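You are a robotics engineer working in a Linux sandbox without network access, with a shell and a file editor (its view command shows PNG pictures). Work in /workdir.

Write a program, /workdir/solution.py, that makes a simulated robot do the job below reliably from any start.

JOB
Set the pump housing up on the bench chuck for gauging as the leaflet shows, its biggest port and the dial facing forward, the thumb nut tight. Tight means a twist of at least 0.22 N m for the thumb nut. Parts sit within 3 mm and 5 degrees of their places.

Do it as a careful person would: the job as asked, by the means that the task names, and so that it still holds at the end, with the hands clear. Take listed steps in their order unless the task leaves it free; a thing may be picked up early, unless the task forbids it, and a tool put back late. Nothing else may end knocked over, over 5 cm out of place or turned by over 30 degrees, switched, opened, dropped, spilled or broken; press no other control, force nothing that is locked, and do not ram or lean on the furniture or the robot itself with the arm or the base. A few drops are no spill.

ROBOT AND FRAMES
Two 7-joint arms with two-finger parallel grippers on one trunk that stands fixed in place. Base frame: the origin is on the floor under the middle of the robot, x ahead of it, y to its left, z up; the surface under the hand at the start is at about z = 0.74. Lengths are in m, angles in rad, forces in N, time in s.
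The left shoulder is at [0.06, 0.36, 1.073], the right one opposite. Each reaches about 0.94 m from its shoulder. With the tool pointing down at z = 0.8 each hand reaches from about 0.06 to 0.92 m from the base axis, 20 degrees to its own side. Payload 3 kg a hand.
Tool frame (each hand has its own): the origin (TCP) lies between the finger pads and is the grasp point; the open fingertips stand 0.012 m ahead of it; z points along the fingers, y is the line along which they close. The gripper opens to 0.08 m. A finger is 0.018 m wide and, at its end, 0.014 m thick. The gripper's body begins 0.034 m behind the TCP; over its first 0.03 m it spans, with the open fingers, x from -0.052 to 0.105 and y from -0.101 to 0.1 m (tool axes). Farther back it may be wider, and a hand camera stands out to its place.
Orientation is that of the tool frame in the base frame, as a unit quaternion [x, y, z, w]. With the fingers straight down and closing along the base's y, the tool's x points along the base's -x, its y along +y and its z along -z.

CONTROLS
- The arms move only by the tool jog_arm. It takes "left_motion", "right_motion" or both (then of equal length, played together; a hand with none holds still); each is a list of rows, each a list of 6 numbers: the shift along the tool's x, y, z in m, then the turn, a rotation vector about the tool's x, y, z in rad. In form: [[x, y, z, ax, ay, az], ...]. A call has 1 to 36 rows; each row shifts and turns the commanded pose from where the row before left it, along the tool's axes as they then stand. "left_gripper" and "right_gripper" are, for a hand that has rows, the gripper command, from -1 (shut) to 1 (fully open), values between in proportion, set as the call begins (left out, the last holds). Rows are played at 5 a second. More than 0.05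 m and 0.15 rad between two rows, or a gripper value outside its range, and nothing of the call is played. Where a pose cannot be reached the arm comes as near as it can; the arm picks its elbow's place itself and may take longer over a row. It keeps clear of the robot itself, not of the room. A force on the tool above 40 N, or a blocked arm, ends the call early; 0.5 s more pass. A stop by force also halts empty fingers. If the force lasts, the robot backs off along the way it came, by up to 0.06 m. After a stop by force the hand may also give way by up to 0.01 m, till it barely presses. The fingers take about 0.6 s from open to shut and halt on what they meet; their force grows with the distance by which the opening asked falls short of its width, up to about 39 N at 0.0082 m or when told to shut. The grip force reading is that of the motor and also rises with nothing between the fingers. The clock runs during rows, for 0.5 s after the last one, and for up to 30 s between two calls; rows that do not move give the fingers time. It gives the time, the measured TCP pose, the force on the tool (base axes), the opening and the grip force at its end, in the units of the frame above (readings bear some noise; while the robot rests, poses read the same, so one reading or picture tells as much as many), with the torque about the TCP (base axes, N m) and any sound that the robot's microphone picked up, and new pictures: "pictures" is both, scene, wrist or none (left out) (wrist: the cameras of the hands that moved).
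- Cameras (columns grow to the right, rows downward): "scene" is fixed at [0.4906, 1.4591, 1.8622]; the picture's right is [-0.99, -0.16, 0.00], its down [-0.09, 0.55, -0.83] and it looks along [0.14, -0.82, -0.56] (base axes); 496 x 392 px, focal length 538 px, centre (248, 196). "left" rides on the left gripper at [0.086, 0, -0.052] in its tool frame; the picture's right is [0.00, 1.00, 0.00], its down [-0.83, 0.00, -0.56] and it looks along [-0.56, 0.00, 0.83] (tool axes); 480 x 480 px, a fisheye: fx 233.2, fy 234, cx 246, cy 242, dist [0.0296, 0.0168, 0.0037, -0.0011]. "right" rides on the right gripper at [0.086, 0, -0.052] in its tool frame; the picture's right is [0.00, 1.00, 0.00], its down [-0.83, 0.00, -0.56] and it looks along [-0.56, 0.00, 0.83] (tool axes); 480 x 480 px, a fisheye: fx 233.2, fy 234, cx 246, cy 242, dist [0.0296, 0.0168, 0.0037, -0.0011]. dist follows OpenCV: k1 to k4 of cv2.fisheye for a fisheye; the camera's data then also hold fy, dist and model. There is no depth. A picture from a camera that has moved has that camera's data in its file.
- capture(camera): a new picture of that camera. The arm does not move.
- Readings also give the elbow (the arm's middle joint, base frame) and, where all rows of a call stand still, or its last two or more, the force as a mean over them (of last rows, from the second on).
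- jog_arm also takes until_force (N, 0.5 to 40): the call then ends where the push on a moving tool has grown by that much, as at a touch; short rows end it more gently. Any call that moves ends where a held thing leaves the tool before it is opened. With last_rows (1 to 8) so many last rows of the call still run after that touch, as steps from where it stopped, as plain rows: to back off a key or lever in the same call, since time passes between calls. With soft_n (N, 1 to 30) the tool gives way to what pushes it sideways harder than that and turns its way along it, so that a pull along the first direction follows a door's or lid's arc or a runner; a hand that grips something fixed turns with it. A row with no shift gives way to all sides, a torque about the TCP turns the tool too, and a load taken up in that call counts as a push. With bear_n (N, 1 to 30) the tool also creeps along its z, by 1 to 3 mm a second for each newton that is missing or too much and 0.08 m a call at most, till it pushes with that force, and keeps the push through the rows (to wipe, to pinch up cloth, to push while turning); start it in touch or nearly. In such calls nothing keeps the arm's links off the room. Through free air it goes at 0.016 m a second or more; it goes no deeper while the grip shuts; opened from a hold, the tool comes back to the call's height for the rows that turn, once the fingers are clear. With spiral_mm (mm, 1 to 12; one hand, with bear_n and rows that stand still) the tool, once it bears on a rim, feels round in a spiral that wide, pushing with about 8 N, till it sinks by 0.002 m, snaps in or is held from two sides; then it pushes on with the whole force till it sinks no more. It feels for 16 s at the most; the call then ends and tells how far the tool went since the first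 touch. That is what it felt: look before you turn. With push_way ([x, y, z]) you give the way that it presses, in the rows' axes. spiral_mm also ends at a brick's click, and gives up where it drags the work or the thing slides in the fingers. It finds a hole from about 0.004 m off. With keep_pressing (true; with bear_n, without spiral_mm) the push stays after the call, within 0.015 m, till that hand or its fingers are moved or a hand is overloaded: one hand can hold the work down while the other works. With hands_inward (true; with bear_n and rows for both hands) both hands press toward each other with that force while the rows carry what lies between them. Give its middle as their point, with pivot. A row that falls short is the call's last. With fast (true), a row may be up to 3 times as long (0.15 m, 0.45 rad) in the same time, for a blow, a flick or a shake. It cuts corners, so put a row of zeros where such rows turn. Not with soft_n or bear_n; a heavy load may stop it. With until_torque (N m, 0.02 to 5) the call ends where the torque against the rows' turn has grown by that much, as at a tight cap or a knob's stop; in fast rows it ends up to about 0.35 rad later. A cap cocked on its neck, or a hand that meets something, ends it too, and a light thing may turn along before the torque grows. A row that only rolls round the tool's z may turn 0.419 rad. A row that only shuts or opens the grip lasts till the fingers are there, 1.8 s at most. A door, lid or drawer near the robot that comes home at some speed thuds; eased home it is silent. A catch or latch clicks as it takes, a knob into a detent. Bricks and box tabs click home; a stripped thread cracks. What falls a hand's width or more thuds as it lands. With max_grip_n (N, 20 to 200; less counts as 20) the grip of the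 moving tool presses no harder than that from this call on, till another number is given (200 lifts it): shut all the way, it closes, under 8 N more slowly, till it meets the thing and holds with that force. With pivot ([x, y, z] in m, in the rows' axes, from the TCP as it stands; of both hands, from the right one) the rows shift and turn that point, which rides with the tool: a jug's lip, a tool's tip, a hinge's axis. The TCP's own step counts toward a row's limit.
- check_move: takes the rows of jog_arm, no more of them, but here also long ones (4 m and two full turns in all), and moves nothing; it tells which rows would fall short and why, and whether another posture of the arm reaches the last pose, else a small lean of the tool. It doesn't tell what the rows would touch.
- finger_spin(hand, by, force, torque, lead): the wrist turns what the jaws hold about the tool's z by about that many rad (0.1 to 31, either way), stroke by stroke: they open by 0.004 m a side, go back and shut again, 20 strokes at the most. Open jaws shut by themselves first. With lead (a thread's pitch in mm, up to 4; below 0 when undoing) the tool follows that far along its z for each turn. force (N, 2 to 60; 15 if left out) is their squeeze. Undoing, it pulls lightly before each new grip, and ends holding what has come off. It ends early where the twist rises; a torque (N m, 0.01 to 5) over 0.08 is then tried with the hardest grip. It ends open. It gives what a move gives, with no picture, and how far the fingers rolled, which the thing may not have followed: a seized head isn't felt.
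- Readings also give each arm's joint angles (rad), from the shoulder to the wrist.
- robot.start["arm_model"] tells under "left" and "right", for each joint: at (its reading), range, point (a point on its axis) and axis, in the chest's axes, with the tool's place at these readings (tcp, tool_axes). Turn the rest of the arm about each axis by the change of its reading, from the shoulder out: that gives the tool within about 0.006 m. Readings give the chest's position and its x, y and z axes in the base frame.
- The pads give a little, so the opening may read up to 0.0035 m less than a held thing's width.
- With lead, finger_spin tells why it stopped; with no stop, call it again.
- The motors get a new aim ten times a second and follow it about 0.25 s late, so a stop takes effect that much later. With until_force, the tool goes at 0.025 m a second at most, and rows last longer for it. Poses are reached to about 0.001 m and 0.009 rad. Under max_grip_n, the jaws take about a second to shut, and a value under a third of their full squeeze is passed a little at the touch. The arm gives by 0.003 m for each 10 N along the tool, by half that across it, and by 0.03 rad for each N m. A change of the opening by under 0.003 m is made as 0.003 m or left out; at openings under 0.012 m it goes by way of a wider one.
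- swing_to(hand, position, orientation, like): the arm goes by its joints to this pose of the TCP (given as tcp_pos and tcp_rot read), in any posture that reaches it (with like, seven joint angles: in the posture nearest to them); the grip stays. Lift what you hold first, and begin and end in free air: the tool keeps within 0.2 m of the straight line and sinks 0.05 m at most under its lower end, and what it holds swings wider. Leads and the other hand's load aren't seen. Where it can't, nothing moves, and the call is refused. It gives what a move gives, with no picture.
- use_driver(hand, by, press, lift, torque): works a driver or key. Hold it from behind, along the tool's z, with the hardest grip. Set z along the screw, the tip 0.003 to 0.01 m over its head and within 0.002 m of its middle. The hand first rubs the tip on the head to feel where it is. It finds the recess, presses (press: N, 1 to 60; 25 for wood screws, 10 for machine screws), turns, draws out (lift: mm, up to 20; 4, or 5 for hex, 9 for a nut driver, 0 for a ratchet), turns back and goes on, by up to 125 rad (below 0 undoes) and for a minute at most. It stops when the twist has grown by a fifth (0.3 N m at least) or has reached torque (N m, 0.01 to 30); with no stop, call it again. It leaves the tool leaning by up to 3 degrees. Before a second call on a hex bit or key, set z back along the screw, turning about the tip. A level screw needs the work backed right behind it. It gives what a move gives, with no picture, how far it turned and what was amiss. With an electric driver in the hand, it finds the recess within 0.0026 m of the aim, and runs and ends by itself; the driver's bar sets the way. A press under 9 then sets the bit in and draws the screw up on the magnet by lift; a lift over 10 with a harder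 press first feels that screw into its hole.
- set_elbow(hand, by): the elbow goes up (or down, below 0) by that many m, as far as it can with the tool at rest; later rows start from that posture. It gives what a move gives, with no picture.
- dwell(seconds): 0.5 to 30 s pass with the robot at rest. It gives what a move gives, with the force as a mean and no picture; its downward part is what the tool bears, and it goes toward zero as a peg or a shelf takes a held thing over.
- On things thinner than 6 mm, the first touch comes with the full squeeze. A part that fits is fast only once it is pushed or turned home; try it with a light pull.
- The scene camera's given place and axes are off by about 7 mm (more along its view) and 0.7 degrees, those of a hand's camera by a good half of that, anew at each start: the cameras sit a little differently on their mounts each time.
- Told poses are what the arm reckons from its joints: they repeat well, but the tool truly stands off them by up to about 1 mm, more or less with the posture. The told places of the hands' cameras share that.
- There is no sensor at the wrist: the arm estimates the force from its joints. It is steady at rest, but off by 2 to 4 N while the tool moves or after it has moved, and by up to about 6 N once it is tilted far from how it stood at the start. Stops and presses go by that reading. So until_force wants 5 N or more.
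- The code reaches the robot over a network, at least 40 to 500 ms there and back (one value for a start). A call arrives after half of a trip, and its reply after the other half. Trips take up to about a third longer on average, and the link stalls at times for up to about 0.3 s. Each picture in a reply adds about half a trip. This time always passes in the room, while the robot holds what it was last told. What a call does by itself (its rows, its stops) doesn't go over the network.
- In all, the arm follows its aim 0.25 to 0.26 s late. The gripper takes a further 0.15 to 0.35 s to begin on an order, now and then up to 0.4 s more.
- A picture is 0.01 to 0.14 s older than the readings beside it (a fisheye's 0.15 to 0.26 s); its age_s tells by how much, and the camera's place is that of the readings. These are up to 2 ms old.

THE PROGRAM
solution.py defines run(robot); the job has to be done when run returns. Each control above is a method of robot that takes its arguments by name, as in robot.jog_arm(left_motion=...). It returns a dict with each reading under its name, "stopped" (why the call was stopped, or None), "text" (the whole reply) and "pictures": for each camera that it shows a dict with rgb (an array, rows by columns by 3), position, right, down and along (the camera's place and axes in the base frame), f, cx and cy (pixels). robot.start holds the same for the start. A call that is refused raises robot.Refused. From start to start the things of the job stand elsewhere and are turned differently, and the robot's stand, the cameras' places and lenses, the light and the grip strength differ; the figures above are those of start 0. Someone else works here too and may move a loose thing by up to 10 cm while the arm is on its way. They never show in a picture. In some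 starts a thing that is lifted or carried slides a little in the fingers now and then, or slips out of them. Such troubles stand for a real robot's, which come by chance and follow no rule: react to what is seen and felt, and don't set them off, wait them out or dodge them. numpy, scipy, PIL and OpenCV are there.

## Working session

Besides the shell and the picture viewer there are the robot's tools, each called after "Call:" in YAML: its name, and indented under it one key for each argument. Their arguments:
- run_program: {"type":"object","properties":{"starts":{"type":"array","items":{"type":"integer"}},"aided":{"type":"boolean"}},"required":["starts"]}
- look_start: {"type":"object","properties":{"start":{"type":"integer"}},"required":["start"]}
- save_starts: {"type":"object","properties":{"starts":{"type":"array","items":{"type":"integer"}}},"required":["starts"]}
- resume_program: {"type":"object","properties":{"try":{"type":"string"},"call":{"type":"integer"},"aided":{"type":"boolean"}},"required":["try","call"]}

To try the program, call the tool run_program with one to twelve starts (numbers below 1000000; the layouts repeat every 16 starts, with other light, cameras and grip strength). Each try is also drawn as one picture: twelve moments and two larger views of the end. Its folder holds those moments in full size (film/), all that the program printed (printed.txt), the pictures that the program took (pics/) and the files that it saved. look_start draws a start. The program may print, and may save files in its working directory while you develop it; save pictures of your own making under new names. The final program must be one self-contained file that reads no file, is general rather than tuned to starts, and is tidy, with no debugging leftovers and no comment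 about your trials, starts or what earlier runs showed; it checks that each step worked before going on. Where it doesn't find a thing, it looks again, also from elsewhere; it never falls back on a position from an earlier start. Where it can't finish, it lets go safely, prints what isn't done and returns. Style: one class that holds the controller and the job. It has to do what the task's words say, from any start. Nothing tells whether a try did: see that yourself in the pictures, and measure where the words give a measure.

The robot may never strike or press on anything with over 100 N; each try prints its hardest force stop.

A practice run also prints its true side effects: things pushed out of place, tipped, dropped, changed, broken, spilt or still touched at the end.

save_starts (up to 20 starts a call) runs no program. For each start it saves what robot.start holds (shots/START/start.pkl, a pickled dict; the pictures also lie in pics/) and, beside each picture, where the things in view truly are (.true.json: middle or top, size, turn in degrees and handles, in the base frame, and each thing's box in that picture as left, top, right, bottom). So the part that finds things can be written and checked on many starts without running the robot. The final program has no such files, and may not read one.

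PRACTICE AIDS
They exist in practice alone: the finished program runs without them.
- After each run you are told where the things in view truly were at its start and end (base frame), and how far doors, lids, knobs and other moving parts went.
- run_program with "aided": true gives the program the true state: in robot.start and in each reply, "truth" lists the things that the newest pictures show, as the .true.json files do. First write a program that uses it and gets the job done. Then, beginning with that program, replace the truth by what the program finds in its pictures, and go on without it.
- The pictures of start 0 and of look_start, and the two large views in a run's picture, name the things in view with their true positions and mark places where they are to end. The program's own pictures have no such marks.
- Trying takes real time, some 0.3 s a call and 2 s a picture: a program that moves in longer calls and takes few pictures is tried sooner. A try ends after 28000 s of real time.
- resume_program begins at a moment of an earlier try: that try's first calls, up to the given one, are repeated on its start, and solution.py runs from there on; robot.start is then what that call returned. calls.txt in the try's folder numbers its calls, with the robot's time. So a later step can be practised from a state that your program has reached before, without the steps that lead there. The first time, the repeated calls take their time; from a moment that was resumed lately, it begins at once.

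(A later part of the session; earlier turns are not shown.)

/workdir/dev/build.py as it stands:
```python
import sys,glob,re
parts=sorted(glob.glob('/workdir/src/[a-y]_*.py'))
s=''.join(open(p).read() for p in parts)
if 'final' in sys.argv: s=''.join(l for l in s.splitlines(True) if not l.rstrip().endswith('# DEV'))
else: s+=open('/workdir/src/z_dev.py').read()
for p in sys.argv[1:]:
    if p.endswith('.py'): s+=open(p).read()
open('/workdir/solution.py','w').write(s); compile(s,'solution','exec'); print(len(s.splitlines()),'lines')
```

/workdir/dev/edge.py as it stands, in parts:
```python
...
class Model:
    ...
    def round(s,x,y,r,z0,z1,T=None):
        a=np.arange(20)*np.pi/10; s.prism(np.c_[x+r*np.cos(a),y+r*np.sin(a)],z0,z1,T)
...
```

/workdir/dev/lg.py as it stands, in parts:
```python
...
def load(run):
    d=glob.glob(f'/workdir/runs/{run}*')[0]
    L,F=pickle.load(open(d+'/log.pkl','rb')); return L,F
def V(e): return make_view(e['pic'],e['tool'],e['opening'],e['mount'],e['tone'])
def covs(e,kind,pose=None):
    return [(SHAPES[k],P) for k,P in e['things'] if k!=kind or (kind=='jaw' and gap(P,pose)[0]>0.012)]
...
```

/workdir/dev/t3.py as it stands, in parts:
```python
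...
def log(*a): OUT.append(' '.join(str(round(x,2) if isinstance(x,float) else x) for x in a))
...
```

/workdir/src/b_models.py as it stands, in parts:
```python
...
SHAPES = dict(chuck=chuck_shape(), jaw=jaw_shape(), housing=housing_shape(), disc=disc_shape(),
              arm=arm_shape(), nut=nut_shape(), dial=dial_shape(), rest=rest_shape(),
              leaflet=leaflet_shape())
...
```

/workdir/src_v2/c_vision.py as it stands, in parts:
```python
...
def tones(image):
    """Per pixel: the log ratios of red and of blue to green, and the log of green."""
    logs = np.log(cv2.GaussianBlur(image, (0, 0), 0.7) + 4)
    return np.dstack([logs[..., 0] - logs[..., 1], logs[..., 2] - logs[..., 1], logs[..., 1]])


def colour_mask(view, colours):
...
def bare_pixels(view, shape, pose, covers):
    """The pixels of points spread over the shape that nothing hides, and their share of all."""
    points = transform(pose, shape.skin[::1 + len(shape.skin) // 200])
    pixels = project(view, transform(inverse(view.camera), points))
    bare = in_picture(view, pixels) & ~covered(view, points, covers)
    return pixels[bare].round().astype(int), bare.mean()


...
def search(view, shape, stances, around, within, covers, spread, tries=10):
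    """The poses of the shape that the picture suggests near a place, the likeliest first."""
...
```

View /workdir/runs/021_start8/film.png

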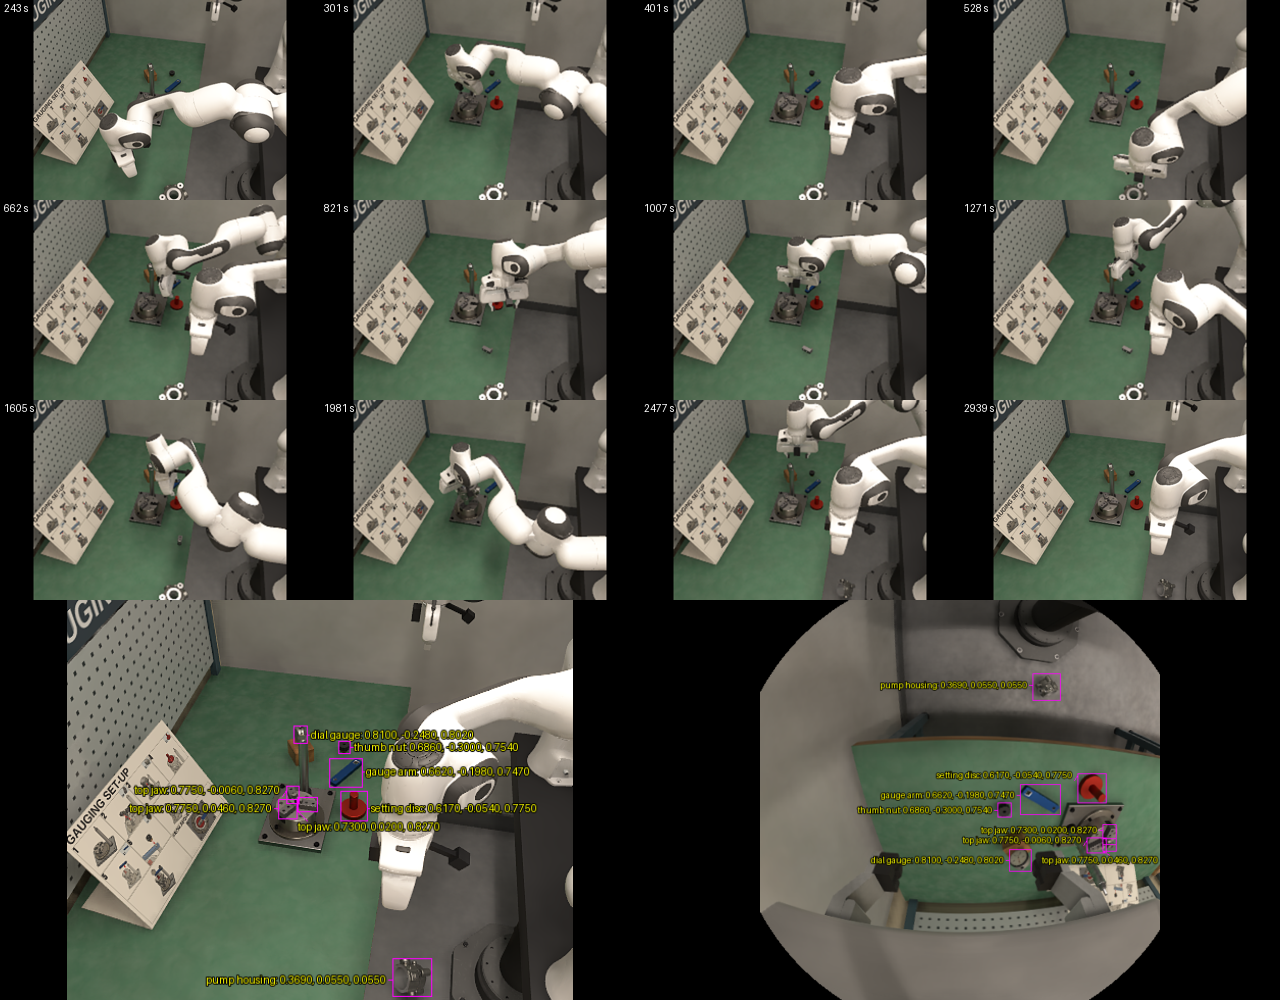

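```bash
cd /workdir; grep -vE "view|base |hover|leads jaw" runs/021*/log.txt | awk '/t 1214.1/,0' | grep -vE "judge jaw False" | cut -c1-200 | head -120
```

```text
PLAN jaw right False 2.76 pick (0.779 -0.105 0.787 cam 87 z[-0.13 0.42]) place (0.488 -0.179 0.781 cam 180 z[-0.34 0.00]) t 1214.1
 approach 0.13 (778.3 -112.2 755.5 yaw -52.8 up[5.2 56.2 0.17]) truth [0.775, -0.006, 0.827] yaw -60.0 tilt 0 d [  5.6 -93.7 -62.4]
  LOST jaw fallen False
SETBACK something has been moved t 1232.3
   leads housing 0.22/0.72 0.13/0.69 0.27/0.68 0.22/0.70
   leads housing 0.27/0.68 0.23/0.33 0.21/0.35
   leads housing 
   leads housing 
   leads housing 0.26/0.48 0.16/0.19
   leads housing 0.21/0.30 0.64/0.69 0.25/0.62
  found housing 0.64 (775.5 42.8 853.1 yaw 17.9 up[-57.0 0.1 0.11]) truth [0.543, 0.495, 0.784] yaw -135.0 tilt 180 d [ 188.6 -454.8   72.6]
  LOST housing fallen False
  found jaw 0.68 (623.3 254.7 750.1 yaw 159.1 up[-20.5 -53.5 -0.00]) truth [0.612, 0.243, 0.75] yaw -21.0 tilt 90 d [-0.2  1.   0.1]
PLAN jaw left False 3.61 pick (0.611 0.242 0.758 cam 69 z[0.25 0.66]) place (0.566 0.181 0.761 cam 0 z[-0.39 0.00]) t 1522.7
 approach 0.63 (623.2 254.1 750.0 yaw 159.6 up[-20.0 -53.7 -0.00]) truth [0.612, 0.243, 0.75] yaw -21.0 tilt 90 d [-0.2  0.3 -0. ]
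 approach 0.55 (623.1 253.9 749.5 yaw 159.6 up[-20.0 -53.7 -0.00]) truth [0.612, 0.243, 0.75] yaw -21.0 tilt 90 d [-0.2  0.1 -0.5]
 gripped 49.6 28.2 [0.23 -0.60 -0.26 | 0.2 -0.4 -0.3]
  held 0.64 [0.00 0.00 0.00 | 0.0 0.0 0.0] 49.6
  held 0.53 [0.00 0.00 0.00 | 0.0 0.0 0.0] 49.6
  held 0.57 [0.08 -0.08 -0.04 | -0.1 0.1 -0.0] 49.6
  released 0.76 0.0 (562.6 174.5 740.5 yaw 91.7 up[0.1 0.0 1.00])
  released 0.87 0.82 (563.6 174.4 741.0 yaw 92.1 up[0.0 0.0 1.00])
  released 0.87 0.85 (563.5 174.5 740.9 yaw 92.2 up[0.0 0.0 1.00])
   travel failed True (0.690 0.072 1.070 cam 110 z[-0.12 0.32]) (0.670 0.089 1.047 cam 113 z[-0.11 0.28]) [2.855, -1.201, -1.553, 1.223, -1.3, 2.009, -0.23]
   leads housing 
   leads housing 0.19/0.62
   leads housing 0.18/0.60
   travel failed True (0.665 -0.012 0.966 cam 150 z[-0.08 0.04]) (0.636 0.010 0.958 cam 171 z[-0.27 0.01]) [2.857, -1.365, -1.583, 1.304, -1.143, 1.763, 0.89]
   leads housing 0.28/0.60
   travel failed True (0.822 0.049 0.953 cam 20 z[0.32 0.12]) (0.652 0.017 0.957 cam 160 z[-0.22 0.02]) [2.857, -1.391, -1.553, 1.286, -1.218, 1.77, 0.691]
   leads housing 0.37/0.70 0.40/0.65 0.55/0.63
   leads housing 0.54/0.64 0.19/0.61 0.34/0.66
   leads housing 0.38/0.61 0.32/0.62 0.21/0.36
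   leads housing 0.09/0.09 0.21/0.74 0.05/0.06
   leads housing 0.20/0.74 0.35/0.61 0.35/0.66 0.45/0.64
   leads housing 0.25/0.68 0.41/0.66
   leads housing 0.67/0.71 0.13/0.60 0.14/0.61 0.51/0.53
   leads housing 0.72/0.74 0.50/0.53 0.52/0.54 0.20/0.47 0.20/0.39
  found housing 0.72 (542.0 497.9 828.2 yaw 122.1 up[-0.1 0.0 -1.00]) truth [0.543, 0.495, 0.784] yaw -135.0 tilt 180 d [-2.6  0.4  0.2]
PLAN jaw left True 0.87 pick (0.563 0.177 0.758 cam 92 z[-0.01 0.34]) place (0.726 0.020 0.830 cam 0 z[0.34 -0.00]) t 1785.8
 approach 0.75 (563.7 174.1 740.5 yaw 92.1 up[0.0 0.1 1.00]) truth [0.563, 0.181, 0.754] yaw -88.0 tilt 0 d [0.4 0.  0.6]
 approach 0.8 (563.7 174.0 740.2 yaw 92.0 up[0.0 0.1 1.00]) truth [0.563, 0.181, 0.754] yaw -88.0 tilt 0 d [ 0.4 -0.1  0.3]
 gripped 20.8 27.4 [-0.37 0.21 0.58 | 0.1 -0.0 -0.1]
  held 0.74 [-0.12 -0.38 -0.36 | 0.1 -0.4 0.1] 20.8
   SOUND heard thud
   stopped: stopped in row 10 (left hand): the held thing left the tool; the commanded pose is now the measured 
  LOST jaw fallen True
SETBACK the top jaw slipped out of the fingers t 1812.4
  found jaw 0.77 (588.3 77.0 740.0 yaw 140.4 up[-0.0 0.0 1.00]) truth [0.583, 0.081, 0.754] yaw -40.0 tilt 0 d [-0.   0.4  0.1]
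PLAN jaw left True 0.87 pick (0.586 0.079 0.757 cam 140 z[-0.26 0.22]) place (0.726 0.020 0.830 cam 0 z[0.34 -0.00]) t 1834.4
 approach 0.8 (588.2 76.4 739.8 yaw 140.0 up[-0.1 0.0 1.00]) truth [0.583, 0.081, 0.754] yaw -40.0 tilt 0 d [-0.  -0.1 -0.2]
 approach 0.82 (588.5 76.4 739.9 yaw 140.2 up[-0.1 0.1 1.00]) truth [0.583, 0.081, 0.754] yaw -40.0 tilt 0 d [ 0.2 -0.1  0. ]
 gripped 20.8 28.5 [-0.13 0.18 -0.05 | -0.3 0.3 0.2]
  held 0.78 [-0.09 -0.06 -0.40 | 0.0 -0.3 0.0] 20.8
  held 0.76 [-0.09 -0.09 -0.44 | -0.1 -0.3 0.2] 20.8
  held 0.76 [-0.16 -0.15 -0.45 | -0.0 -0.4 0.3] 20.8
  down [-0.10 0.09 -0.00 | -0.2 0.2 0.1] [-1.0, 1.2, 5.8]
  press {} [-0.10 0.12 -0.00 | -0.1 0.2 0.2] [-1.5, 2.4, 9.6]
  released 0.79 0.0 (722.2 20.1 812.3 yaw 0.4 up[1.3 0.4 1.00])
  judge jaw True [-0.94 -0.09 -0.97 | -0.4 1.3 0.4] truth [0.73, 0.02, 0.827] yaw -179.0 tilt 0 d [-0.6  0.3 -0.8]
PLAN housing left False 2.45 pick (0.506 0.532 0.818 cam 137 z[0.55 -0.53]) place (0.594 0.171 0.851 cam -168 z[-0.64 0.19]) t 1870.1
 approach 0.63 (542.2 497.9 828.1 yaw 122.0 up[-0.1 0.1 -1.00]) truth [0.543, 0.495, 0.784] yaw -135.0 tilt 180 d [-2.3  0.5  0.1]
 approach 0.45 (542.9 497.7 827.8 yaw 122.3 up[-0.1 0.2 -1.00]) truth [0.543, 0.495, 0.784] yaw -135.0 tilt 180 d [-1.6  0.3 -0.2]
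 gripped 26.9 27.7 [-2.12 1.83 1.87 | -0.2 -0.3 -0.2]
   slid 0.16 -> 0.52 [9.89 -1.38 10.53 | 1.0 16.4 0.6]
  held 0.52 [0.00 0.00 0.00 | 0.0 0.0 0.0] 26.9
   slid 0.14 -> 0.36 [15.73 -1.44 1.86 | 2.0 17.9 1.1]
  held 0.36 [0.00 0.00 0.00 | 0.0 -0.0 0.0] 25.8
  held 0.36 [-0.19 -0.14 0.32 | 0.2 0.0 -0.2] 25.8
  held 0.67 [0.00 0.00 0.00 | -0.0 -0.0 0.0] 25.6
  held 0.67 [2.27 -0.16 -0.30 | 0.1 1.1 0.3] 25.6
   slid 0.15 -> 0.71 [6.36 -3.34 0.09 | 2.4 3.2 0.9]
  held 0.71 [0.00 0.00 0.00 | -0.0 0.0 -0.0] 25.6
  held 0.68 [0.00 0.00 0.00 | -0.0 -0.0 0.0] 25.6
  held 0.7 [0.00 0.00 0.00 | 0.0 0.0 0.0] 25.6
  released 0.27 0.0 (597.7 189.1 803.0 yaw -174.5 up[-57.3 -0.1 -0.00])
  released 0.27 0.05 (597.7 189.0 802.8 yaw -179.3 up[-57.3 -0.1 -0.00])
  released 0.28 0.05 (597.7 186.7 802.0 yaw 175.7 up[-57.3 -0.1 -0.00])
  LOST housing fallen True
   leads housing 0.00/0.79 0.00/0.65 0.00/0.54 0.00/0.63 0.00/0.62
   leads housing 0.81/0.83 0.18/0.59 0.25/0.59 0.59/0.63 0.53/0.53
  found housing 0.81 (683.5 186.5 740.5 yaw 4.8 up[-0.0 -0.0 1.00]) truth [0.681, 0.186, 0.784] yaw -98.0 tilt 0 d [ 1.4 -2.3  0.4]
  judge housing False [-76.62 166.24 -89.10 | 0.1 -0.0 4.8] truth [0.681, 0.186, 0.784] yaw -98.0 tilt 0 d [ 1.4 -2.3  0.4]
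PLAN housing left True 0.6 pick (0.711 0.218 0.818 cam 140 z[0.13 -0.11]) place (0.790 0.050 0.908 cam 135 z[0.12 -0.12]) t 1957.2
 approach 0.85 (683.6 186.4 740.3 yaw 4.7 up[-0.0 0.0 1.00]) truth [0.681, 0.186, 0.784] yaw -98.0 tilt 0 d [ 1.4 -2.3  0.3]
 approach 0.83 (683.9 186.3 740.1 yaw 4.8 up[-0.1 -0.0 1.00]) truth [0.681, 0.186, 0.784] yaw -98.0 tilt 0 d [ 1.7 -2.5  0.1]
 gripped 11.8 28.1 [-0.13 -0.40 -0.08 | 0.1 0.3 0.1]
  held 0.79 [-0.88 0.90 0.72 | -1.1 0.2 -1.6] 11.8
   travel failed True (0.790 0.050 0.931 cam 133 z[0.11 -0.14]) (0.788 0.055 0.952 cam 134 z[0.10 -0.14]) [2.857, -1.445, -1.58, 1.094, -1.435, 1.447, 0.0]
   travel failed True (0.790 0.050 0.931 cam 133 z[0.11 -0.14]) (0.789 0.055 0.947 cam 134 z[0.11 -0.14]) [2.859, -1.45, -1.585, 1.093, -1.438, 1.44, -0.002]
   travel failed True (0.790 0.050 0.931 cam 133 z[0.11 -0.14]) (0.789 0.054 0.943 cam 134 z[0.11 -0.14]) [2.857, -1.485, -1.545, 1.098, -1.489, 1.456, 0.012]
   travel failed True (0.790 0.050 0.931 cam 133 z[0.11 -0.14]) (0.789 0.054 0.940 cam 134 z[0.11 -0.14]) [2.857, -1.489, -1.548, 1.098, -1.491, 1.452, 0.012]
  held 0.79 [-0.33 1.72 1.17 | -1.6 0.3 -1.0] 12.0
  held 0.79 [-0.28 1.75 1.18 | -1.6 0.3 -1.0] 12.0
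  released 0.84 0.0 (519.7 100.3 740.3 yaw -58.8 up[-0.0 -0.1 1.00])
  judge housing False [-240.44 80.05 -89.25 | 0.1 -0.0 -58.8] truth [0.518, 0.103, 0.784] yaw -161.0 tilt 0 d [-1.3 -3.   0.3]
  released 0.84 0.82 (519.8 100.4 740.4 yaw -58.9 up[-0.0 -0.1 1.00])
  judge housing False [-240.35 80.15 -89.15 | 0.1 -0.0 -58.8] truth [0.518, 0.103, 0.784] yaw -161.0 tilt 0 d [-1.2 -2.9  0.4]
  released 0.87 0.85 (519.8 100.5 740.3 yaw -58.9 up[-0.0 -0.1 1.00])
  judge housing False [-240.38 80.30 -89.22 | 0.1 -0.0 -58.9] truth [0.518, 0.103, 0.784] yaw -161.0 tilt 0 d [-1.2 -2.7  0.3]
PLAN housing left True 0.62 pick (0.562 0.098 0.818 cam -94 z[-0.01 -0.17]) place (0.784 0.055 0.908 cam -35 z[0.14 -0.10]) t 2007.5
 approach 0.82 (519.9 100.1 740.4 yaw -58.8 up[-0.0 0.0 1.00]) truth [0.518, 0.103, 0.784] yaw -161.0 tilt 0 d [-1.1 -3.   0.4]
 approach 0.81 (519.9 100.5 740.6 yaw -58.9 up[0.0 0.0 1.00]) truth [0.518, 0.103, 0.784] yaw -161.0 tilt 0 d [-1.  -2.6  0.6]
SETBACK the fingers did not close on the pump housing t 2022.5
PLAN housing left True 1.62 pick (0.562 0.098 0.819 cam -94 z[-0.01 -0.17]) place (0.784 0.055 0.908 cam -35 z[0.14 -0.10]) t 2022.5
 approach 0.81 (519.6 100.2 740.5 yaw -58.8 up[0.1 0.1 1.00]) truth [0.518, 0.103, 0.784] yaw -161.0 tilt 0 d [-1.3 -2.9  0.5]
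 approach 0.82 (519.4 100.2 740.5 yaw -58.8 up[0.1 0.1 1.00]) truth [0.518, 0.103, 0.784] yaw -161.0 tilt 0 d [-1.5 -2.9  0.5]
SETBACK the fingers did not close on the pump housing t 2029.7
PLAN housing left True 2.62 pick (0.561 0.097 0.818 cam -94 z[-0.01 -0.17]) place (0.784 0.055 0.908 cam -35 z[0.14 -0.10]) t 2029.7
 approach 0.79 (519.7 100.4 740.4 yaw -58.8 up[0.0 0.1 1.00]) truth [0.518, 0.103, 0.784] yaw -161.0 tilt 0 d [-1.3 -2.7  0.4]
 approach 0.8 (519.6 100.3 740.5 yaw -58.8 up[0.0 0.1 1.00]) truth [0.518, 0.103, 0.784] yaw -161.0 tilt 0 d [-1.3 -2.9  0.5]
SETBACK the fingers did not close on the pump housing t 2036.8
PLAN housing left True 3.62 pick (0.562 0.098 0.818 cam -94 z[-0.01 -0.17]) place (0.784 0.055 0.908 cam -35 z[0.14 -0.10]) t 2036.8
 approach 0.79 (519.5 100.2 740.7 yaw -58.9 up[0.1 0.1 1.00]) truth [0.518, 0.103, 0.784] yaw -161.0 tilt 0 d [-1.4 -2.9  0.7]
 approach 0.82 (519.4 100.3 740.5 yaw -58.9 up[0.1 0.1 1.00]) truth [0.518, 0.103, 0.784] yaw -161.0 tilt 0 d [-1.5 -2.8  0.5]
SETBACK the fingers did not close on the pump housing t 2044.3
PLAN housing left True 4.56 pick (0.560 0.090 0.818 cam 76 z[-0.04 -0.17]) place (0.790 0.050 0.908 cam 135 z[0.12 -0.12]) t 2044.3
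 approach 0.86 (519.8 100.1 740.2 yaw -58.9 up[0.0 0.0 1.00]) truth [0.518, 0.103, 0.784] yaw -161.0 tilt 0 d [-1.2 -3.1  0.2]
 approach 0.83 (519.6 100.4 740.2 yaw -59.0 up[-0.0 0.0 1.00]) truth [0.518, 0.103, 0.784] yaw -161.0 tilt 0 d [-1.3 -2.7  0.2]
 gripped 11.8 28.2 [-0.36 0.64 -0.18 | 0.2 0.1 -0.0]
```

```bash
cd /workdir; grep -vE "view|base |hover|leads" runs/021*/log.txt | awk '/t 2044.3/,0' | cut -c1-200 | sed -n 5,30p; sed -n 1,24p runs/021*/replies.txt | cut -c1-220; cat > dev/jt.py <<'E'
import re,sys,glob,numpy as np
np.set_printoptions(suppress=True,precision=2,linewidth=200)
def trace(d):
    out=[]
    for blk in open(d+'/replies.txt').read().split('\n\n'):
        m=re.match(r'(\d+) (\w+)',blk)
        if not m or 'left_joint angles' not in blk: continue
        g=lambda k:np.array(eval(re.search(k+r': (\[.*?\])',blk).group(1)))
        out.append((int(m.group(1)),m.group(2),{h:(g(h+'_joint angles'),g(h+'_tcp_pos'),g(h+'_elbow'),g(h+'_tcp_rot')) for h in ('left','right')}))
    return out
if __name__=='__main__':
  for d in sorted(glob.glob('/workdir/runs/'+sys.argv[1]+'*')):
    T=trace(d)
    for h in ('left','right'):
        q=np.array([t[2][h][0] for t in T]); e=np.array([t[2][h][2] for t in T]); print(d[-11:],h[0],'min',q.min(0),'max',q.max(0),'elbow z',e[:,2].min())
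E
python3 dev/jt.py 019; python3 dev/jt.py 021
```

```text
 gripped 11.8 28.2 [-0.36 0.64 -0.18 | 0.2 0.1 -0.0]
  held 0.77 [0.07 1.24 0.64 | -1.1 0.1 0.1] 12.0
   travel failed True (0.789 0.050 0.931 cam 135 z[0.11 -0.14]) (0.783 0.052 0.950 cam 133 z[0.09 -0.14]) [2.857, -1.428, -1.604, 1.107, -1.403, 1.438, 0.005]
   travel failed True (0.789 0.050 0.931 cam 135 z[0.11 -0.14]) (0.785 0.052 0.942 cam 134 z[0.10 -0.14]) [2.855, -1.438, -1.613, 1.11, -1.408, 1.422, 0.012]
   travel failed True (0.789 0.050 0.931 cam 135 z[0.11 -0.14]) (0.786 0.052 0.938 cam 135 z[0.10 -0.14]) [2.855, -1.44, -1.62, 1.108, -1.414, 1.415, 0.026]
   travel failed True (0.789 0.050 0.931 cam 135 z[0.11 -0.14]) (0.787 0.052 0.936 cam 135 z[0.10 -0.14]) [2.859, -1.471, -1.58, 1.103, -1.457, 1.438, 0.028]
  held 0.78 [0.00 0.00 0.00 | -0.0 -0.0 -0.0] 12.0
  held 0.79 [-0.05 -0.02 0.04 | -0.0 -0.0 0.1] 12.0
  released 0.84 0.0 (520.0 101.0 740.1 yaw -60.1 up[-0.0 -0.0 1.00])
  judge housing False [-240.12 80.75 -89.44 | 0.1 -0.1 -60.1] truth [0.518, 0.103, 0.784] yaw -163.0 tilt 0 d [-0.9 -2.2  0.1]
  released 0.84 0.82 (519.9 101.1 740.1 yaw -60.1 up[-0.0 -0.0 1.00])
  judge housing False [-240.26 80.84 -89.45 | 0.1 -0.0 -60.1] truth [0.518, 0.103, 0.784] yaw -163.0 tilt 0 d [-1.1 -2.1  0.1]
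  released 0.87 0.86 (520.0 101.2 740.2 yaw -60.2 up[-0.0 -0.0 1.00])
  judge housing False [-240.11 80.96 -89.40 | 0.1 -0.1 -60.2] truth [0.518, 0.103, 0.784] yaw -163.0 tilt 0 d [-0.9 -2.   0.1]
PLAN housing right True 4.6 pick (0.534 0.062 0.818 cam 20 z[0.32 0.12]) place (0.802 0.013 0.908 cam 80 z[0.06 0.34]) t 2093.8
 approach 0.77 (520.0 101.5 740.4 yaw -60.2 up[0.1 -0.1 1.00]) truth [0.518, 0.103, 0.784] yaw -163.0 tilt 0 d [-0.9 -1.7  0.4]
 approach 0.77 (520.1 101.8 740.1 yaw -60.3 up[0.1 -0.1 1.00]) truth [0.518, 0.103, 0.784] yaw -163.0 tilt 0 d [-0.8 -1.4  0.1]
 gripped 12.0 28.2 [-0.21 0.19 -0.27 | 0.1 -0.0 0.3]
   slid 0.59 -> 0.85 [-2.95 3.20 5.49 | -2.7 -1.2 1.7]
  held 0.85 [0.00 0.00 0.00 | -0.0 -0.0 -0.0] 12.4
   slid 0.21 -> 0.85 [18.25 -0.71 4.33 | 0.0 13.7 1.6]
  held 0.85 [0.00 0.00 0.00 | 0.0 0.0 0.0] 11.8
  held 0.85 [0.60 0.12 0.28 | -0.1 0.4 0.2] 11.8
  held 0.84 [0.63 0.08 0.29 | -0.1 0.4 0.3] 11.8
   SOUND heard thud
  released 0.11 0.0 (481.9 173.4 739.8 yaw -35.7 up[0.0 0.0 1.00])
1 jog_arm {'left_motion': 4, 'left_gripper': 1.0}
t: 247.2
left_tcp_pos: [0.7487, 0.4058, 1.0205]
left_tcp_rot: [-0.268, 0.96, -0.024, -0.083]
left_ft_force: [0.2, -0.8, -0.2]
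left_mean force: [0.15, -0.87, -0.24]
left_torque: [0.07, 0.03, -0.08]
left_width: 0.0798
left_grip_force: 0.0
left_joint angles: [-0.044, 0.595, -0.061, 1.316, 0.112, 1.388, 0.419]
left_elbow: [0.3049, 0.376, 1.2879]
right_tcp_pos: [0.4802, -0.3996, 1.0995]
right_tcp_rot: [-0.001, 1.0, 0.0, -0.001]
right_ft_force: [-0.3, -0.4, -1.1]
right_mean force: [-0.36, -0.43, -1.11]
right_torque: [0.03, 0.0, 0.09]
right_width: 0.08
right_grip_force: 0.1
right_joint angles: [-0.037, -0.405, -0.052, 2.416, -0.024, 1.131, -0.075]
right_elbow: [0.0108, -0.3631, 1.396]
left joints allow a turn about the tool's z of: [4.363, -1.745]
chest position: [-0.0002, 0.0, 1.073]
chest axes: [[1.0, 0.0, 0.0], [0.0, 1.0, 0.0], [0.0, 0.0, 1.0]]
stops so far: 1, the hardest at 40 N
019_start38 l min [-0.2  -0.41 -0.07  1.   -0.88  0.16 -2.69] max [0.43 1.11 0.63 2.42 0.28 1.53 1.38] elbow z 1.1451
019_start38 r min [-0.28 -0.41 -0.17  0.87 -0.76  0.68 -3.12] max [0.7  0.98 0.59 2.42 0.32 1.66 1.72] elbow z 1.189
019_start46 l min [-0.3  -0.41 -0.18  0.97 -1.15  0.24 -2.71] max [0.5  1.15 0.56 2.43 0.54 1.54 1.59] elbow z 1.1279
019_start46 r min [-0.25 -0.4  -0.17  1.03 -0.74  0.44 -2.68] max [0.69 0.92 0.56 2.42 0.19 1.64 1.75] elbow z 1.2029
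019_start47 l min [-0.28 -0.45 -0.53  1.01 -1.92 -0.07 -2.89] max [0.66 1.09 0.59 2.43 0.53 1.53 1.6 ] elbow z 1.147
019_start47 r min [-0.75 -0.41 -0.17  0.97 -0.95  0.24 -2.69] max [0.73 1.22 0.86 2.43 0.38 1.66 1.84] elbow z 1.1052
019_start48 l min [-0.39 -0.42 -0.12  0.95 -0.87  0.34 -2.7 ] max [0.45 1.25 0.6  2.43 0.3  1.54 1.47] elbow z 1.0991
019_start48 r min [-0.36 -0.41 -0.19  0.94 -0.81  0.53 -2.92] max [0.68 0.94 0.64 2.42 0.14 1.67 1.84] elbow z 1.199
019_start49 l min [-0.07 -0.41 -0.12  0.88 -1.11  0.33 -2.7 ] max [0.46 1.09 0.6  2.42 0.33 1.54 1.46] elbow z 1.1489
019_start49 r min [-0.33 -0.41 -0.18  0.89 -0.79  0.36 -2.95] max [0.69 1.07 0.56 2.42 0.48 1.65 1.83] elbow z 1.1552
019_start50 l min [-0.29 -0.41 -0.05  0.99 -0.91  0.23 -2.68] max [0.41 1.11 0.64 2.42 0.3  1.53 1.67] elbow z 1.1441
019_start50 r min [-0.36 -0.41 -0.18  0.96 -0.76  0.47 -2.69] max [0.69 0.92 0.58 2.42 0.17 1.67 1.81] elbow z 1.2042
019_start51 l min [-0.52 -0.43 -0.08  1.01 -0.78  0.49 -3.16] max [0.43 1.1  0.66 2.42 0.29 1.54 1.38] elbow z 1.1469
019_start51 r min [-0.31 -0.41 -0.17  0.84 -0.79  0.37 -2.67] max [0.68 0.94 0.61 2.42 0.41 1.67 1.81] elbow z 1.2011
019_start52 l min [-0.31 -0.41 -0.16  1.01 -0.7   0.44 -2.71] max [0.48 1.1  0.61 2.42 0.42 1.55 1.73] elbow z 1.1442
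019_start52 r min [-0.18 -0.41 -0.17  0.98 -0.77  0.5  -2.77] max [0.67 0.94 0.58 2.42 0.41 1.65 1.76] elbow z 1.1961
019_start53 l min [-0.54 -0.44 -0.07  1.   -0.81  0.44 -3.14] max [0.42 1.09 0.67 2.42 0.38 1.55 1.43] elbow z 1.1499
019_start53 r min [-0.27 -0.41 -0.19  0.86 -0.73  0.47 -2.92] max [0.68 1.05 0.57 2.42 0.18 1.67 1.83] elbow z 1.1611
019_start54 l min [-0.2  -0.41 -0.04  0.99 -0.9   0.16 -2.68] max [0.4  1.1  0.68 2.43 0.24 1.55 1.39] elbow z 1.1469
019_start54 r min [-2.07 -0.41 -0.49  0.84 -1.28 -0.06 -3.13] max [0.68 1.11 2.15 2.95 0.32 1.98 1.82] elbow z 1.167
019_start55 l min [-0.52 -0.44 -0.08  1.   -0.92  0.39 -2.95] max [0.42 1.16 0.8  2.42 0.18 1.55 1.78] elbow z 1.134
019_start55 r min [-0.32 -0.41 -0.18  0.97 -0.78  0.34 -2.68] max [0.69 0.96 0.6  2.42 0.26 1.64 1.83] elbow z 1.188
019_start57 l min [-0.51 -0.41 -0.13  1.01 -0.95  0.44 -2.69] max [0.46 1.12 0.86 2.42 0.28 1.52 1.36] elbow z 1.139
019_start57 r min [-0.34 -0.41 -0.19  1.02 -0.76  0.41 -2.68] max [0.7  0.98 0.61 2.42 0.32 1.66 1.83] elbow z 1.1839
/021_start8 l min [-0.34 -1.49 -2.45  1.   -1.82 -0.31 -2.7 ] max [2.86 1.13 0.61 2.61 1.14 2.03 2.08] elbow z 1.073
/021_start8 r min [-2.65 -0.96 -1.07  0.79 -1.48  0.31 -2.79] max [0.83 1.25 2.3  3.03 1.02 1.85 2.07] elbow z 1.1229
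```

```bash
cd /workdir/dev; python3 - <<'E'
from jt import *
from scipy.spatial.transform import Rotation as R
for run,h,lim in (('021_start8','left',1.0),('021_start8','right',1.0),('019_start54','right',1.0)):
    T=trace('/workdir/runs/'+run); last=None; shown=0; print(run,h)
    for i,(n,c,s) in enumerate(T):
        q=s[h][0]
        if last is not None and ((abs(q[0])>lim)!=(abs(last[0])>lim) or abs(q[0]-last[0])>1.0) and shown<5:
            shown+=1
            for n2,c2,s2 in T[max(i-1,0):i+2]:
                M=R.from_quat(s2[h][3]).as_matrix()
                print('  ',n2,c2,s2[h][0],s2[h][1],'cam %.0f'%np.degrees(np.arctan2(M[1,0],M[0,0])),M[:2,2],'elbow',s2[h][2])
            print()
        last=q
import pickle
m=pickle.load(open('/workdir/shots/8/start.pkl','rb'))['arm_model']
print(m['left']['range'],m['right']['range'])
E
```

```text
021_start8 left
   174 jog_arm [ 0.73  0.16 -0.41  2.35  0.03  0.71 -0.57] [0.53 0.21 0.9 ] cam 130 [-0.05  0.07] elbow [0.18 0.3  1.37]
   175 jog_arm [ 1.27  0.31 -0.91  2.57 -0.27 -0.05  0.76] [0.55 0.18 0.88] cam -178 [0.45 0.03] elbow [0.16 0.24 1.36]
   177 jog_arm [ 1.03  0.57 -0.64  2.52 -0.23 -0.27  0.81] [0.55 0.18 0.8 ] cam -179 [0.46 0.03] elbow [0.22 0.19 1.3 ]

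   177 jog_arm [ 1.03  0.57 -0.64  2.52 -0.23 -0.27  0.81] [0.55 0.18 0.8 ] cam -179 [0.46 0.03] elbow [0.22 0.19 1.3 ]
   179 jog_arm [ 0.88  0.59 -0.53  2.47 -0.29 -0.28  0.81] [0.56 0.18 0.78] cam -179 [0.44 0.  ] elbow [0.24 0.2  1.29]
   180 jog_arm [ 0.83  0.68 -0.49  2.41 -0.29 -0.31  0.81] [0.57 0.18 0.76] cam -179 [ 0.44 -0.  ] elbow [0.26 0.2  1.27]

   191 jog_arm [ 0.7   0.81 -0.32  1.    0.29  1.43  0.76] [ 0.71 -0.02  1.02] cam -160 [-0.08 -0.02] elbow [0.29 0.2  1.23]
   192 jog_arm [ 1.46  0.3  -0.47  2.33 -0.42  0.38  1.33] [ 0.38 -0.1   0.89] cam 176 [ 0.34 -0.02] elbow [0.12 0.2  1.35]
   194 jog_arm [ 1.46  0.3  -0.47  2.33 -0.41  0.38  1.33] [ 0.38 -0.1   0.88] cam 176 [ 0.34 -0.02] elbow [0.12 0.2  1.35]

   195 jog_arm [ 1.03  0.34 -0.24  1.73 -0.06  1.4  -0.41] [ 0.47 -0.05  1.01] cam 110 [-0.12  0.32] elbow [0.17 0.21 1.34]
   197 jog_arm [ 0.75  0.83 -0.42  1.    0.38  1.44  0.73] [ 0.71 -0.02  1.02] cam -160 [-0.09 -0.03] elbow [0.29 0.19 1.23]
   199 jog_arm [ 0.58  0.79 -0.19  1.02  0.05  1.36 -1.31] [0.74 0.03 1.02] cam 80 [0.02 0.09] elbow [0.3  0.22 1.24]

   199 jog_arm [ 0.58  0.79 -0.19  1.02  0.05  1.36 -1.31] [0.74 0.03 1.02] cam 80 [0.02 0.09] elbow [0.3  0.22 1.24]
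   201 jog_arm [ 1.17  0.16 -0.43  2.09  0.53  0.78  1.79] [ 0.48 -0.07  1.01] cam -100 [-0.06 -0.34] elbow [0.14 0.26 1.37]
   203 jog_arm [ 0.67  0.79 -0.18  1.15  0.05  1.25 -1.05] [ 0.7  -0.02  0.97] cam 90 [0.   0.09] elbow [0.29 0.2  1.24]

021_start8 right
   101 jog_arm [-0.02  0.98  0.95  1.01 -1.08  1.3  -1.97] [ 0.8  -0.03  1.04] cam -20 [ 0.32 -0.12] elbow [ 0.35 -0.3   1.21]
   103 jog_arm [-2.26  0.64  2.3   2.4  -0.48  1.24  0.31] [ 0.48 -0.4   1.1 ] cam -180 [0. 0.] elbow [ 0.01 -0.51  1.36]
   104 jog_arm [-2.26  0.64  2.3   2.4  -0.49  1.24  0.3 ] [ 0.48 -0.4   1.1 ] cam -180 [0. 0.] elbow [ 0.02 -0.51  1.36]

   109 jog_arm [-2.65 -0.78  2.18  1.59  0.48  1.43 -0.58] [ 0.65 -0.53  0.95] cam 180 [-0.34 -0.  ] elbow [ 0.32 -0.3   1.26]
   111 jog_arm [-1.38 -0.62  1.37  2.75  1.02  0.85  0.69] [ 0.42 -0.41  0.89] cam 90 [-0.    0.09] elbow [ 0.11 -0.18  1.34]
   113 jog_arm [-2.09 -0.96  2.28  1.18  0.78  1.64  0.23] [0.63 0.02 0.94] cam 180 [-0.34 -0.  ] elbow [ 0.26 -0.14  1.21]

   115 jog_arm [-2.09 -0.96  2.28  1.17  0.78  1.64  0.23] [0.63 0.02 0.95] cam 180 [-0.34 -0.  ] elbow [ 0.26 -0.14  1.21]
   117 jog_arm [-0.98 -0.58  0.77  2.41  0.43  1.2  -0.46] [ 0.48 -0.4   1.1 ] cam 180 [0.01 0.01] elbow [ 0.04 -0.23  1.37]
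   118 jog_arm [-0.98 -0.58  0.77  2.4   0.43  1.21 -0.45] [ 0.48 -0.4   1.1 ] cam 180 [0.01 0.01] elbow [ 0.04 -0.23  1.37]

   146 jog_arm [ 0.08  1.12  1.14  1.39 -0.99  1.35  0.41] [0.54 0.16 0.89] cam -130 [-0.05 -0.06] elbow [ 0.35 -0.26  1.18]
   148 jog_arm [-1.88  1.02  2.11  2.35 -0.83  1.51  0.6 ] [ 0.48 -0.4   1.1 ] cam -180 [ 0. -0.] elbow [ 0.05 -0.62  1.27]
   149 jog_arm [-1.88  1.02  2.1   2.35 -0.83  1.51  0.6 ] [ 0.48 -0.4   1.1 ] cam -180 [ 0. -0.] elbow [ 0.05 -0.62  1.27]

   213 jog_arm [-1.88  1.02  2.11  2.35 -0.83  1.51  0.6 ] [ 0.48 -0.4   1.1 ] cam -180 [ 0. -0.] elbow [ 0.05 -0.62  1.27]
   214 jog_arm [-0.85  0.73  1.65  2.31 -0.82  1.44  0.08] [ 0.41 -0.11  0.96] cam -110 [-0.12 -0.32] elbow [ 0.26 -0.46  1.31]
   216 jog_arm [-1.43  0.74  2.05  3.03 -0.88  0.78  1.81] [ 0.22 -0.14  0.89] cam 162 [-0.08  0.02] elbow [ 0.16 -0.53  1.33]

019_start54 right
   235 jog_arm [ 0.52  0.63 -0.46  2.21 -0.65 -0.02  0.71] [ 0.65 -0.3   0.79] cam -170 [ 0.39 -0.19] elbow [ 0.29 -0.27  1.29]
   237 jog_arm [-0.94  0.93  0.91  2.25  0.2   0.04  1.55] [ 0.64 -0.3   0.78] cam 60 [0.32 0.57] elbow [ 0.28 -0.55  1.22]
   239 jog_arm [-1.    1.04  0.95  2.25  0.19  0.02  1.5 ] [ 0.64 -0.3   0.77] cam 59 [0.35 0.61] elbow [ 0.28 -0.57  1.19]

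   237 jog_arm [-0.94  0.93  0.91  2.25  0.2   0.04  1.55] [ 0.64 -0.3   0.78] cam 60 [0.32 0.57] elbow [ 0.28 -0.55  1.22]
   239 jog_arm [-1.    1.04  0.95  2.25  0.19  0.02  1.5 ] [ 0.64 -0.3   0.77] cam 59 [0.35 0.61] elbow [ 0.28 -0.57  1.19]
   241 jog_arm [-1.    1.03  0.95  2.25  0.19  0.02  1.5 ] [ 0.64 -0.3   0.78] cam 59 [0.35 0.61] elbow [ 0.27 -0.57  1.19]

   241 jog_arm [-1.    1.03  0.95  2.25  0.19  0.02  1.5 ] [ 0.64 -0.3   0.78] cam 59 [0.35 0.61] elbow [ 0.27 -0.57  1.19]
   242 jog_arm [-0.99  1.05  0.94  2.23  0.19  0.02  1.49] [ 0.64 -0.3   0.77] cam 59 [0.35 0.61] elbow [ 0.28 -0.57  1.19]
   243 jog_arm [-1.    1.06  0.94  2.23  0.18  0.02  1.48] [ 0.64 -0.3   0.77] cam 59 [0.35 0.61] elbow [ 0.28 -0.58  1.19]

   243 jog_arm [-1.    1.06  0.94  2.23  0.18  0.02  1.48] [ 0.64 -0.3   0.77] cam 59 [0.35 0.61] elbow [ 0.28 -0.58  1.19]
   244 jog_arm [-1.12  0.97  1.    2.31  0.2   0.08  1.48] [ 0.62 -0.33  0.8 ] cam 59 [0.35 0.61] elbow [ 0.25 -0.59  1.22]
   246 jog_arm [-1.12  0.97  1.    2.31  0.2   0.08  1.48] [ 0.62 -0.33  0.8 ] cam 59 [0.35 0.61] elbow [ 0.25 -0.59  1.22]

   246 jog_arm [-1.12  0.97  1.    2.31  0.2   0.08  1.48] [ 0.62 -0.33  0.8 ] cam 59 [0.35 0.61] elbow [ 0.25 -0.59  1.22]
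   247 jog_arm [-0.74  0.5   0.89  2.12 -0.44  0.81  1.12] [ 0.61 -0.28  0.89] cam 140 [-0.07  0.06] elbow [ 0.25 -0.45  1.33]
   249 jog_arm [-0.95  0.65  1.08  2.08 -0.79  0.96 -0.28] [ 0.62 -0.33  0.89] cam -130 [-0.05 -0.06] elbow [ 0.25 -0.5   1.3 ]

[[-2.86234, 2.86234], [-1.72788, 1.72788], [-2.86234, 2.86234], [0.10472, 3.03687], [-2.86234, 2.86234], [-0.57596, 3.12414], [-3.64774, 2.07694]] [[-2.86234, 2.86234], [-1.72788, 1.72788], [-2.86234, 2.86234], [0.10472, 3.03687], [-2.86234, 2.86234], [-0.57596, 3.12414], [-3.64774, 2.07694]]
```

```bash
cd /workdir/dev; python3 build.py >/dev/null; cat t3.py | head -40; cat > b1.py <<'E'
from lg import *
import os
for d in sorted(glob.glob('/workdir/runs/01[69]*'))+glob.glob('/workdir/runs/021*'):
    run=os.path.basename(d); L,F=pickle.load(open(d+'/log.pkl','rb')); out={}
    for e in L[::3]:
        v=V(e); rel=tones(v.image)-v.bench_tone
        for kind,P in e['things']:
            if kind not in ('housing','chuck','jaw'): continue
            if run.startswith('021') and kind!='chuck': continue
            px,share=bare_pixels(v,SHAPES[kind],P,covs(e,kind,P))
            if share<0.6: continue
            g=colour_mask(v,['grey'])[px[:,1],px[:,0]]; b=rel[px[:,1],px[:,0],2]
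            out.setdefault(kind,[]).append([np.mean(g&(b>t)) for t in (-0.4,-0.2,0,0.15)])
    print(run[4:],'housing min',np.min(out.get('housing',[[0]]),0).round(2),'p20',np.percentile(out.get('housing',[[0]]),20,axis=0).round(2),'chuck med',np.median(out['chuck'],0).round(2),'max',np.max(out['chuck'],0).round(2))
E
python3 b1.py
```

```text
# offline: fixtures from start pictures + planner feasibility on truth
import sys,time,pickle,json,glob
exec(''.join(open(p).read() for p in sorted(glob.glob('/workdir/src/[a-y]_*.py'))))
np.set_printoptions(suppress=True,precision=3,linewidth=200)
OUT=[]
def log(*a): OUT.append(' '.join(str(round(x,2) if isinstance(x,float) else x) for x in a))
def _yaw(T): return np.degrees(np.arctan2(T[1,0],T[0,0]))
def show(T,tool=False):
    if T is None: return 'None'
    if tool: return '(%.2f %.2f cam %.0f z[%.2f %.2f])'%(*T[:2,3],_yaw(T),T[0,2],T[1,2])
    return '(%.0f %.0f %.0f yaw %.0f)'%(*T[:3,3]*1e3,_yaw(T))
def job_for(s):
    d=pickle.load(open(f'/workdir/shots/{s}/start.pkl','rb'))
    return GaugingSetUp(SimpleNamespace(start=d))
def truth_of(s):
    T={}
    for c in ('scene','left','right'):
        for t in json.load(open(f'/workdir/shots/{s}/pics/000_{c}.true.json'))['things']: T[(t['name'],*t['centre'])]=t
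    return list(T.values())
OFF={'jaw':180,'housing':102.2,'disc':0,'arm':180,'dial':90,'nut':0,'rest':90}
def set_truth(job,s):
    job.the('chuck').pose=level(0.76,0.02,0.74)
    for t in truth_of(s):
        k=[k for k,n in NAMES.items() if n==t['name']]
        if not k or k[0] not in OFF: continue
        k=k[0]; th=[x for x in job.every(k) if not x.found]
        if not th: continue
        P=lying(k,Z,0.74,[t['yaw']+OFF[k]])[0]; c=transform(P,SHAPES[k].centre)
        th[0].pose=shifted(P,(t['centre']-c)*(1,1,0)); th[0].found=True
    r=job.the('rest'); d=job.the('dial').pose
    r.pose=frame((*d[:2,3],0.74),d[:3,:3]); r.found=True
    places = np.array([thing.pose[:2, 3] for thing in job.things if thing.found])
    grid = job.the('chuck').pose[:2, 3] + np.mgrid[-0.28:0.11:0.04, -0.48:0.49:0.04].reshape(2, -1).T
    job.spots = grid[((grid > places.min(0) - 0.01) & (grid < places.max(0) + 0.01)).all(1)]
if __name__=='__main__':
  for s in range(int(sys.argv[1]),int(sys.argv[2])):
    job=job_for(s); job.learn_bench_tone(); OUT.clear(); t0=time.time()
    job.find_fixtures([job.view_of(h,job.robot.start['pictures'][h]) for h in HANDS])
    line_=' '.join(OUT)
    if len(sys.argv)>3:
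start34 housing min [0.57 0.41 0.22 0.1 ] p20 [0.58 0.44 0.29 0.15] chuck med [0.58 0.5  0.39 0.3 ] max [0.79 0.69 0.62 0.58]
start36 housing min [0.35 0.18 0.09 0.05] p20 [0.4  0.24 0.13 0.06] chuck med [0.5  0.41 0.29 0.17] max [0.76 0.66 0.6  0.56]
start37 housing min [0.55 0.44 0.3  0.19] p20 [0.55 0.44 0.3  0.19] chuck med [0.63 0.48 0.35 0.26] max [0.77 0.68 0.59 0.56]
start38 housing min [0] p20 [0.] chuck med [0.69 0.6  0.49 0.36] max [0.8  0.73 0.65 0.57]
start39 housing min [0.51 0.42 0.24 0.13] p20 [0.56 0.43 0.27 0.15] chuck med [0.53 0.45 0.36 0.28] max [0.8  0.73 0.66 0.57]
start40 housing min [0.43 0.23 0.14 0.06] p20 [0.54 0.4  0.32 0.22] chuck med [0.54 0.43 0.33 0.25] max [0.76 0.65 0.57 0.51]
start41 housing min [0.44 0.25 0.12 0.04] p20 [0.51 0.37 0.26 0.2 ] chuck med [0.51 0.42 0.32 0.23] max [0.75 0.65 0.59 0.54]
start42 housing min [0.52 0.39 0.33 0.21] p20 [0.59 0.43 0.37 0.26] chuck med [0.69 0.56 0.43 0.32] max [0.82 0.78 0.71 0.66]
start43 housing min [0.35 0.17 0.09 0.05] p20 [0.4  0.23 0.12 0.06] chuck med [0.56 0.4  0.27 0.16] max [0.78 0.7  0.61 0.56]
start44 housing min [0.55 0.42 0.27 0.22] p20 [0.57 0.43 0.29 0.25] chuck med [0.51 0.43 0.35 0.25] max [0.8  0.71 0.63 0.56]
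start45 housing min [0.52 0.35 0.2  0.1 ] p20 [0.61 0.4  0.27 0.11] chuck med [0.62 0.48 0.31 0.21] max [0.77 0.66 0.56 0.52]
start56 housing min [0.54 0.31 0.17 0.06] p20 [0.63 0.38 0.29 0.17] chuck med [0.51 0.4  0.27 0.21] max [0.78 0.69 0.61 0.54]
start38 housing min [0.61 0.39 0.23 0.14] p20 [0.63 0.47 0.35 0.28] chuck med [0.66 0.56 0.42 0.26] max [0.8  0.71 0.64 0.54]
start46 housing min [0.36 0.23 0.12 0.06] p20 [0.62 0.48 0.32 0.16] chuck med [0.66 0.51 0.39 0.23] max [0.81 0.72 0.64 0.61]
start47 housing min [0.23 0.08 0.05 0.02] p20 [0.37 0.28 0.16 0.07] chuck med [0.41 0.24 0.16 0.04] max [0.74 0.64 0.59 0.52]
start48 housing min [0.48 0.28 0.18 0.15] p20 [0.5  0.38 0.27 0.17] chuck med [0.58 0.45 0.32 0.24] max [0.77 0.68 0.58 0.54]
start49 housing min [0.79 0.67 0.56 0.44] p20 [0.87 0.75 0.61 0.47] chuck med [0.67 0.53 0.33 0.15] max [0.85 0.81 0.61 0.19]
start50 housing min [0.71 0.44 0.26 0.15] p20 [0.74 0.5  0.33 0.21] chuck med [0.59 0.48 0.34 0.22] max [0.79 0.72 0.63 0.57]
start51 housing min [0.52 0.34 0.25 0.21] p20 [0.62 0.47 0.38 0.3 ] chuck med [0.62 0.49 0.35 0.25] max [0.82 0.74 0.66 0.6 ]
start52 housing min [0.67 0.59 0.45 0.38] p20 [0.68 0.64 0.5  0.45] chuck med [0.73 0.64 0.39 0.2 ] max [0.88 0.77 0.64 0.37]
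start53 housing min [0.42 0.36 0.29 0.21] p20 [0.52 0.38 0.3  0.22] chuck med [0.48 0.39 0.18 0.08] max [0.82 0.7  0.62 0.56]
start54 housing min [0.51 0.32 0.18 0.12] p20 [0.57 0.41 0.28 0.21] chuck med [0.67 0.57 0.44 0.34] max [0.79 0.73 0.63 0.54]
start55 housing min [0.35 0.21 0.13 0.04] p20 [0.4  0.29 0.17 0.1 ] chuck med [0.55 0.44 0.38 0.29] max [0.74 0.66 0.57 0.46]
start57 housing min [0.36 0.25 0.14 0.08] p20 [0.51 0.31 0.17 0.1 ] chuck med [0.68 0.53 0.38 0.31] max [0.78 0.74 0.64 0.6 ]
start8 housing min [0] p20 [0.] chuck med [0.68 0.57 0.43 0.28] max [0.83 0.8  0.75 0.7 ]
```

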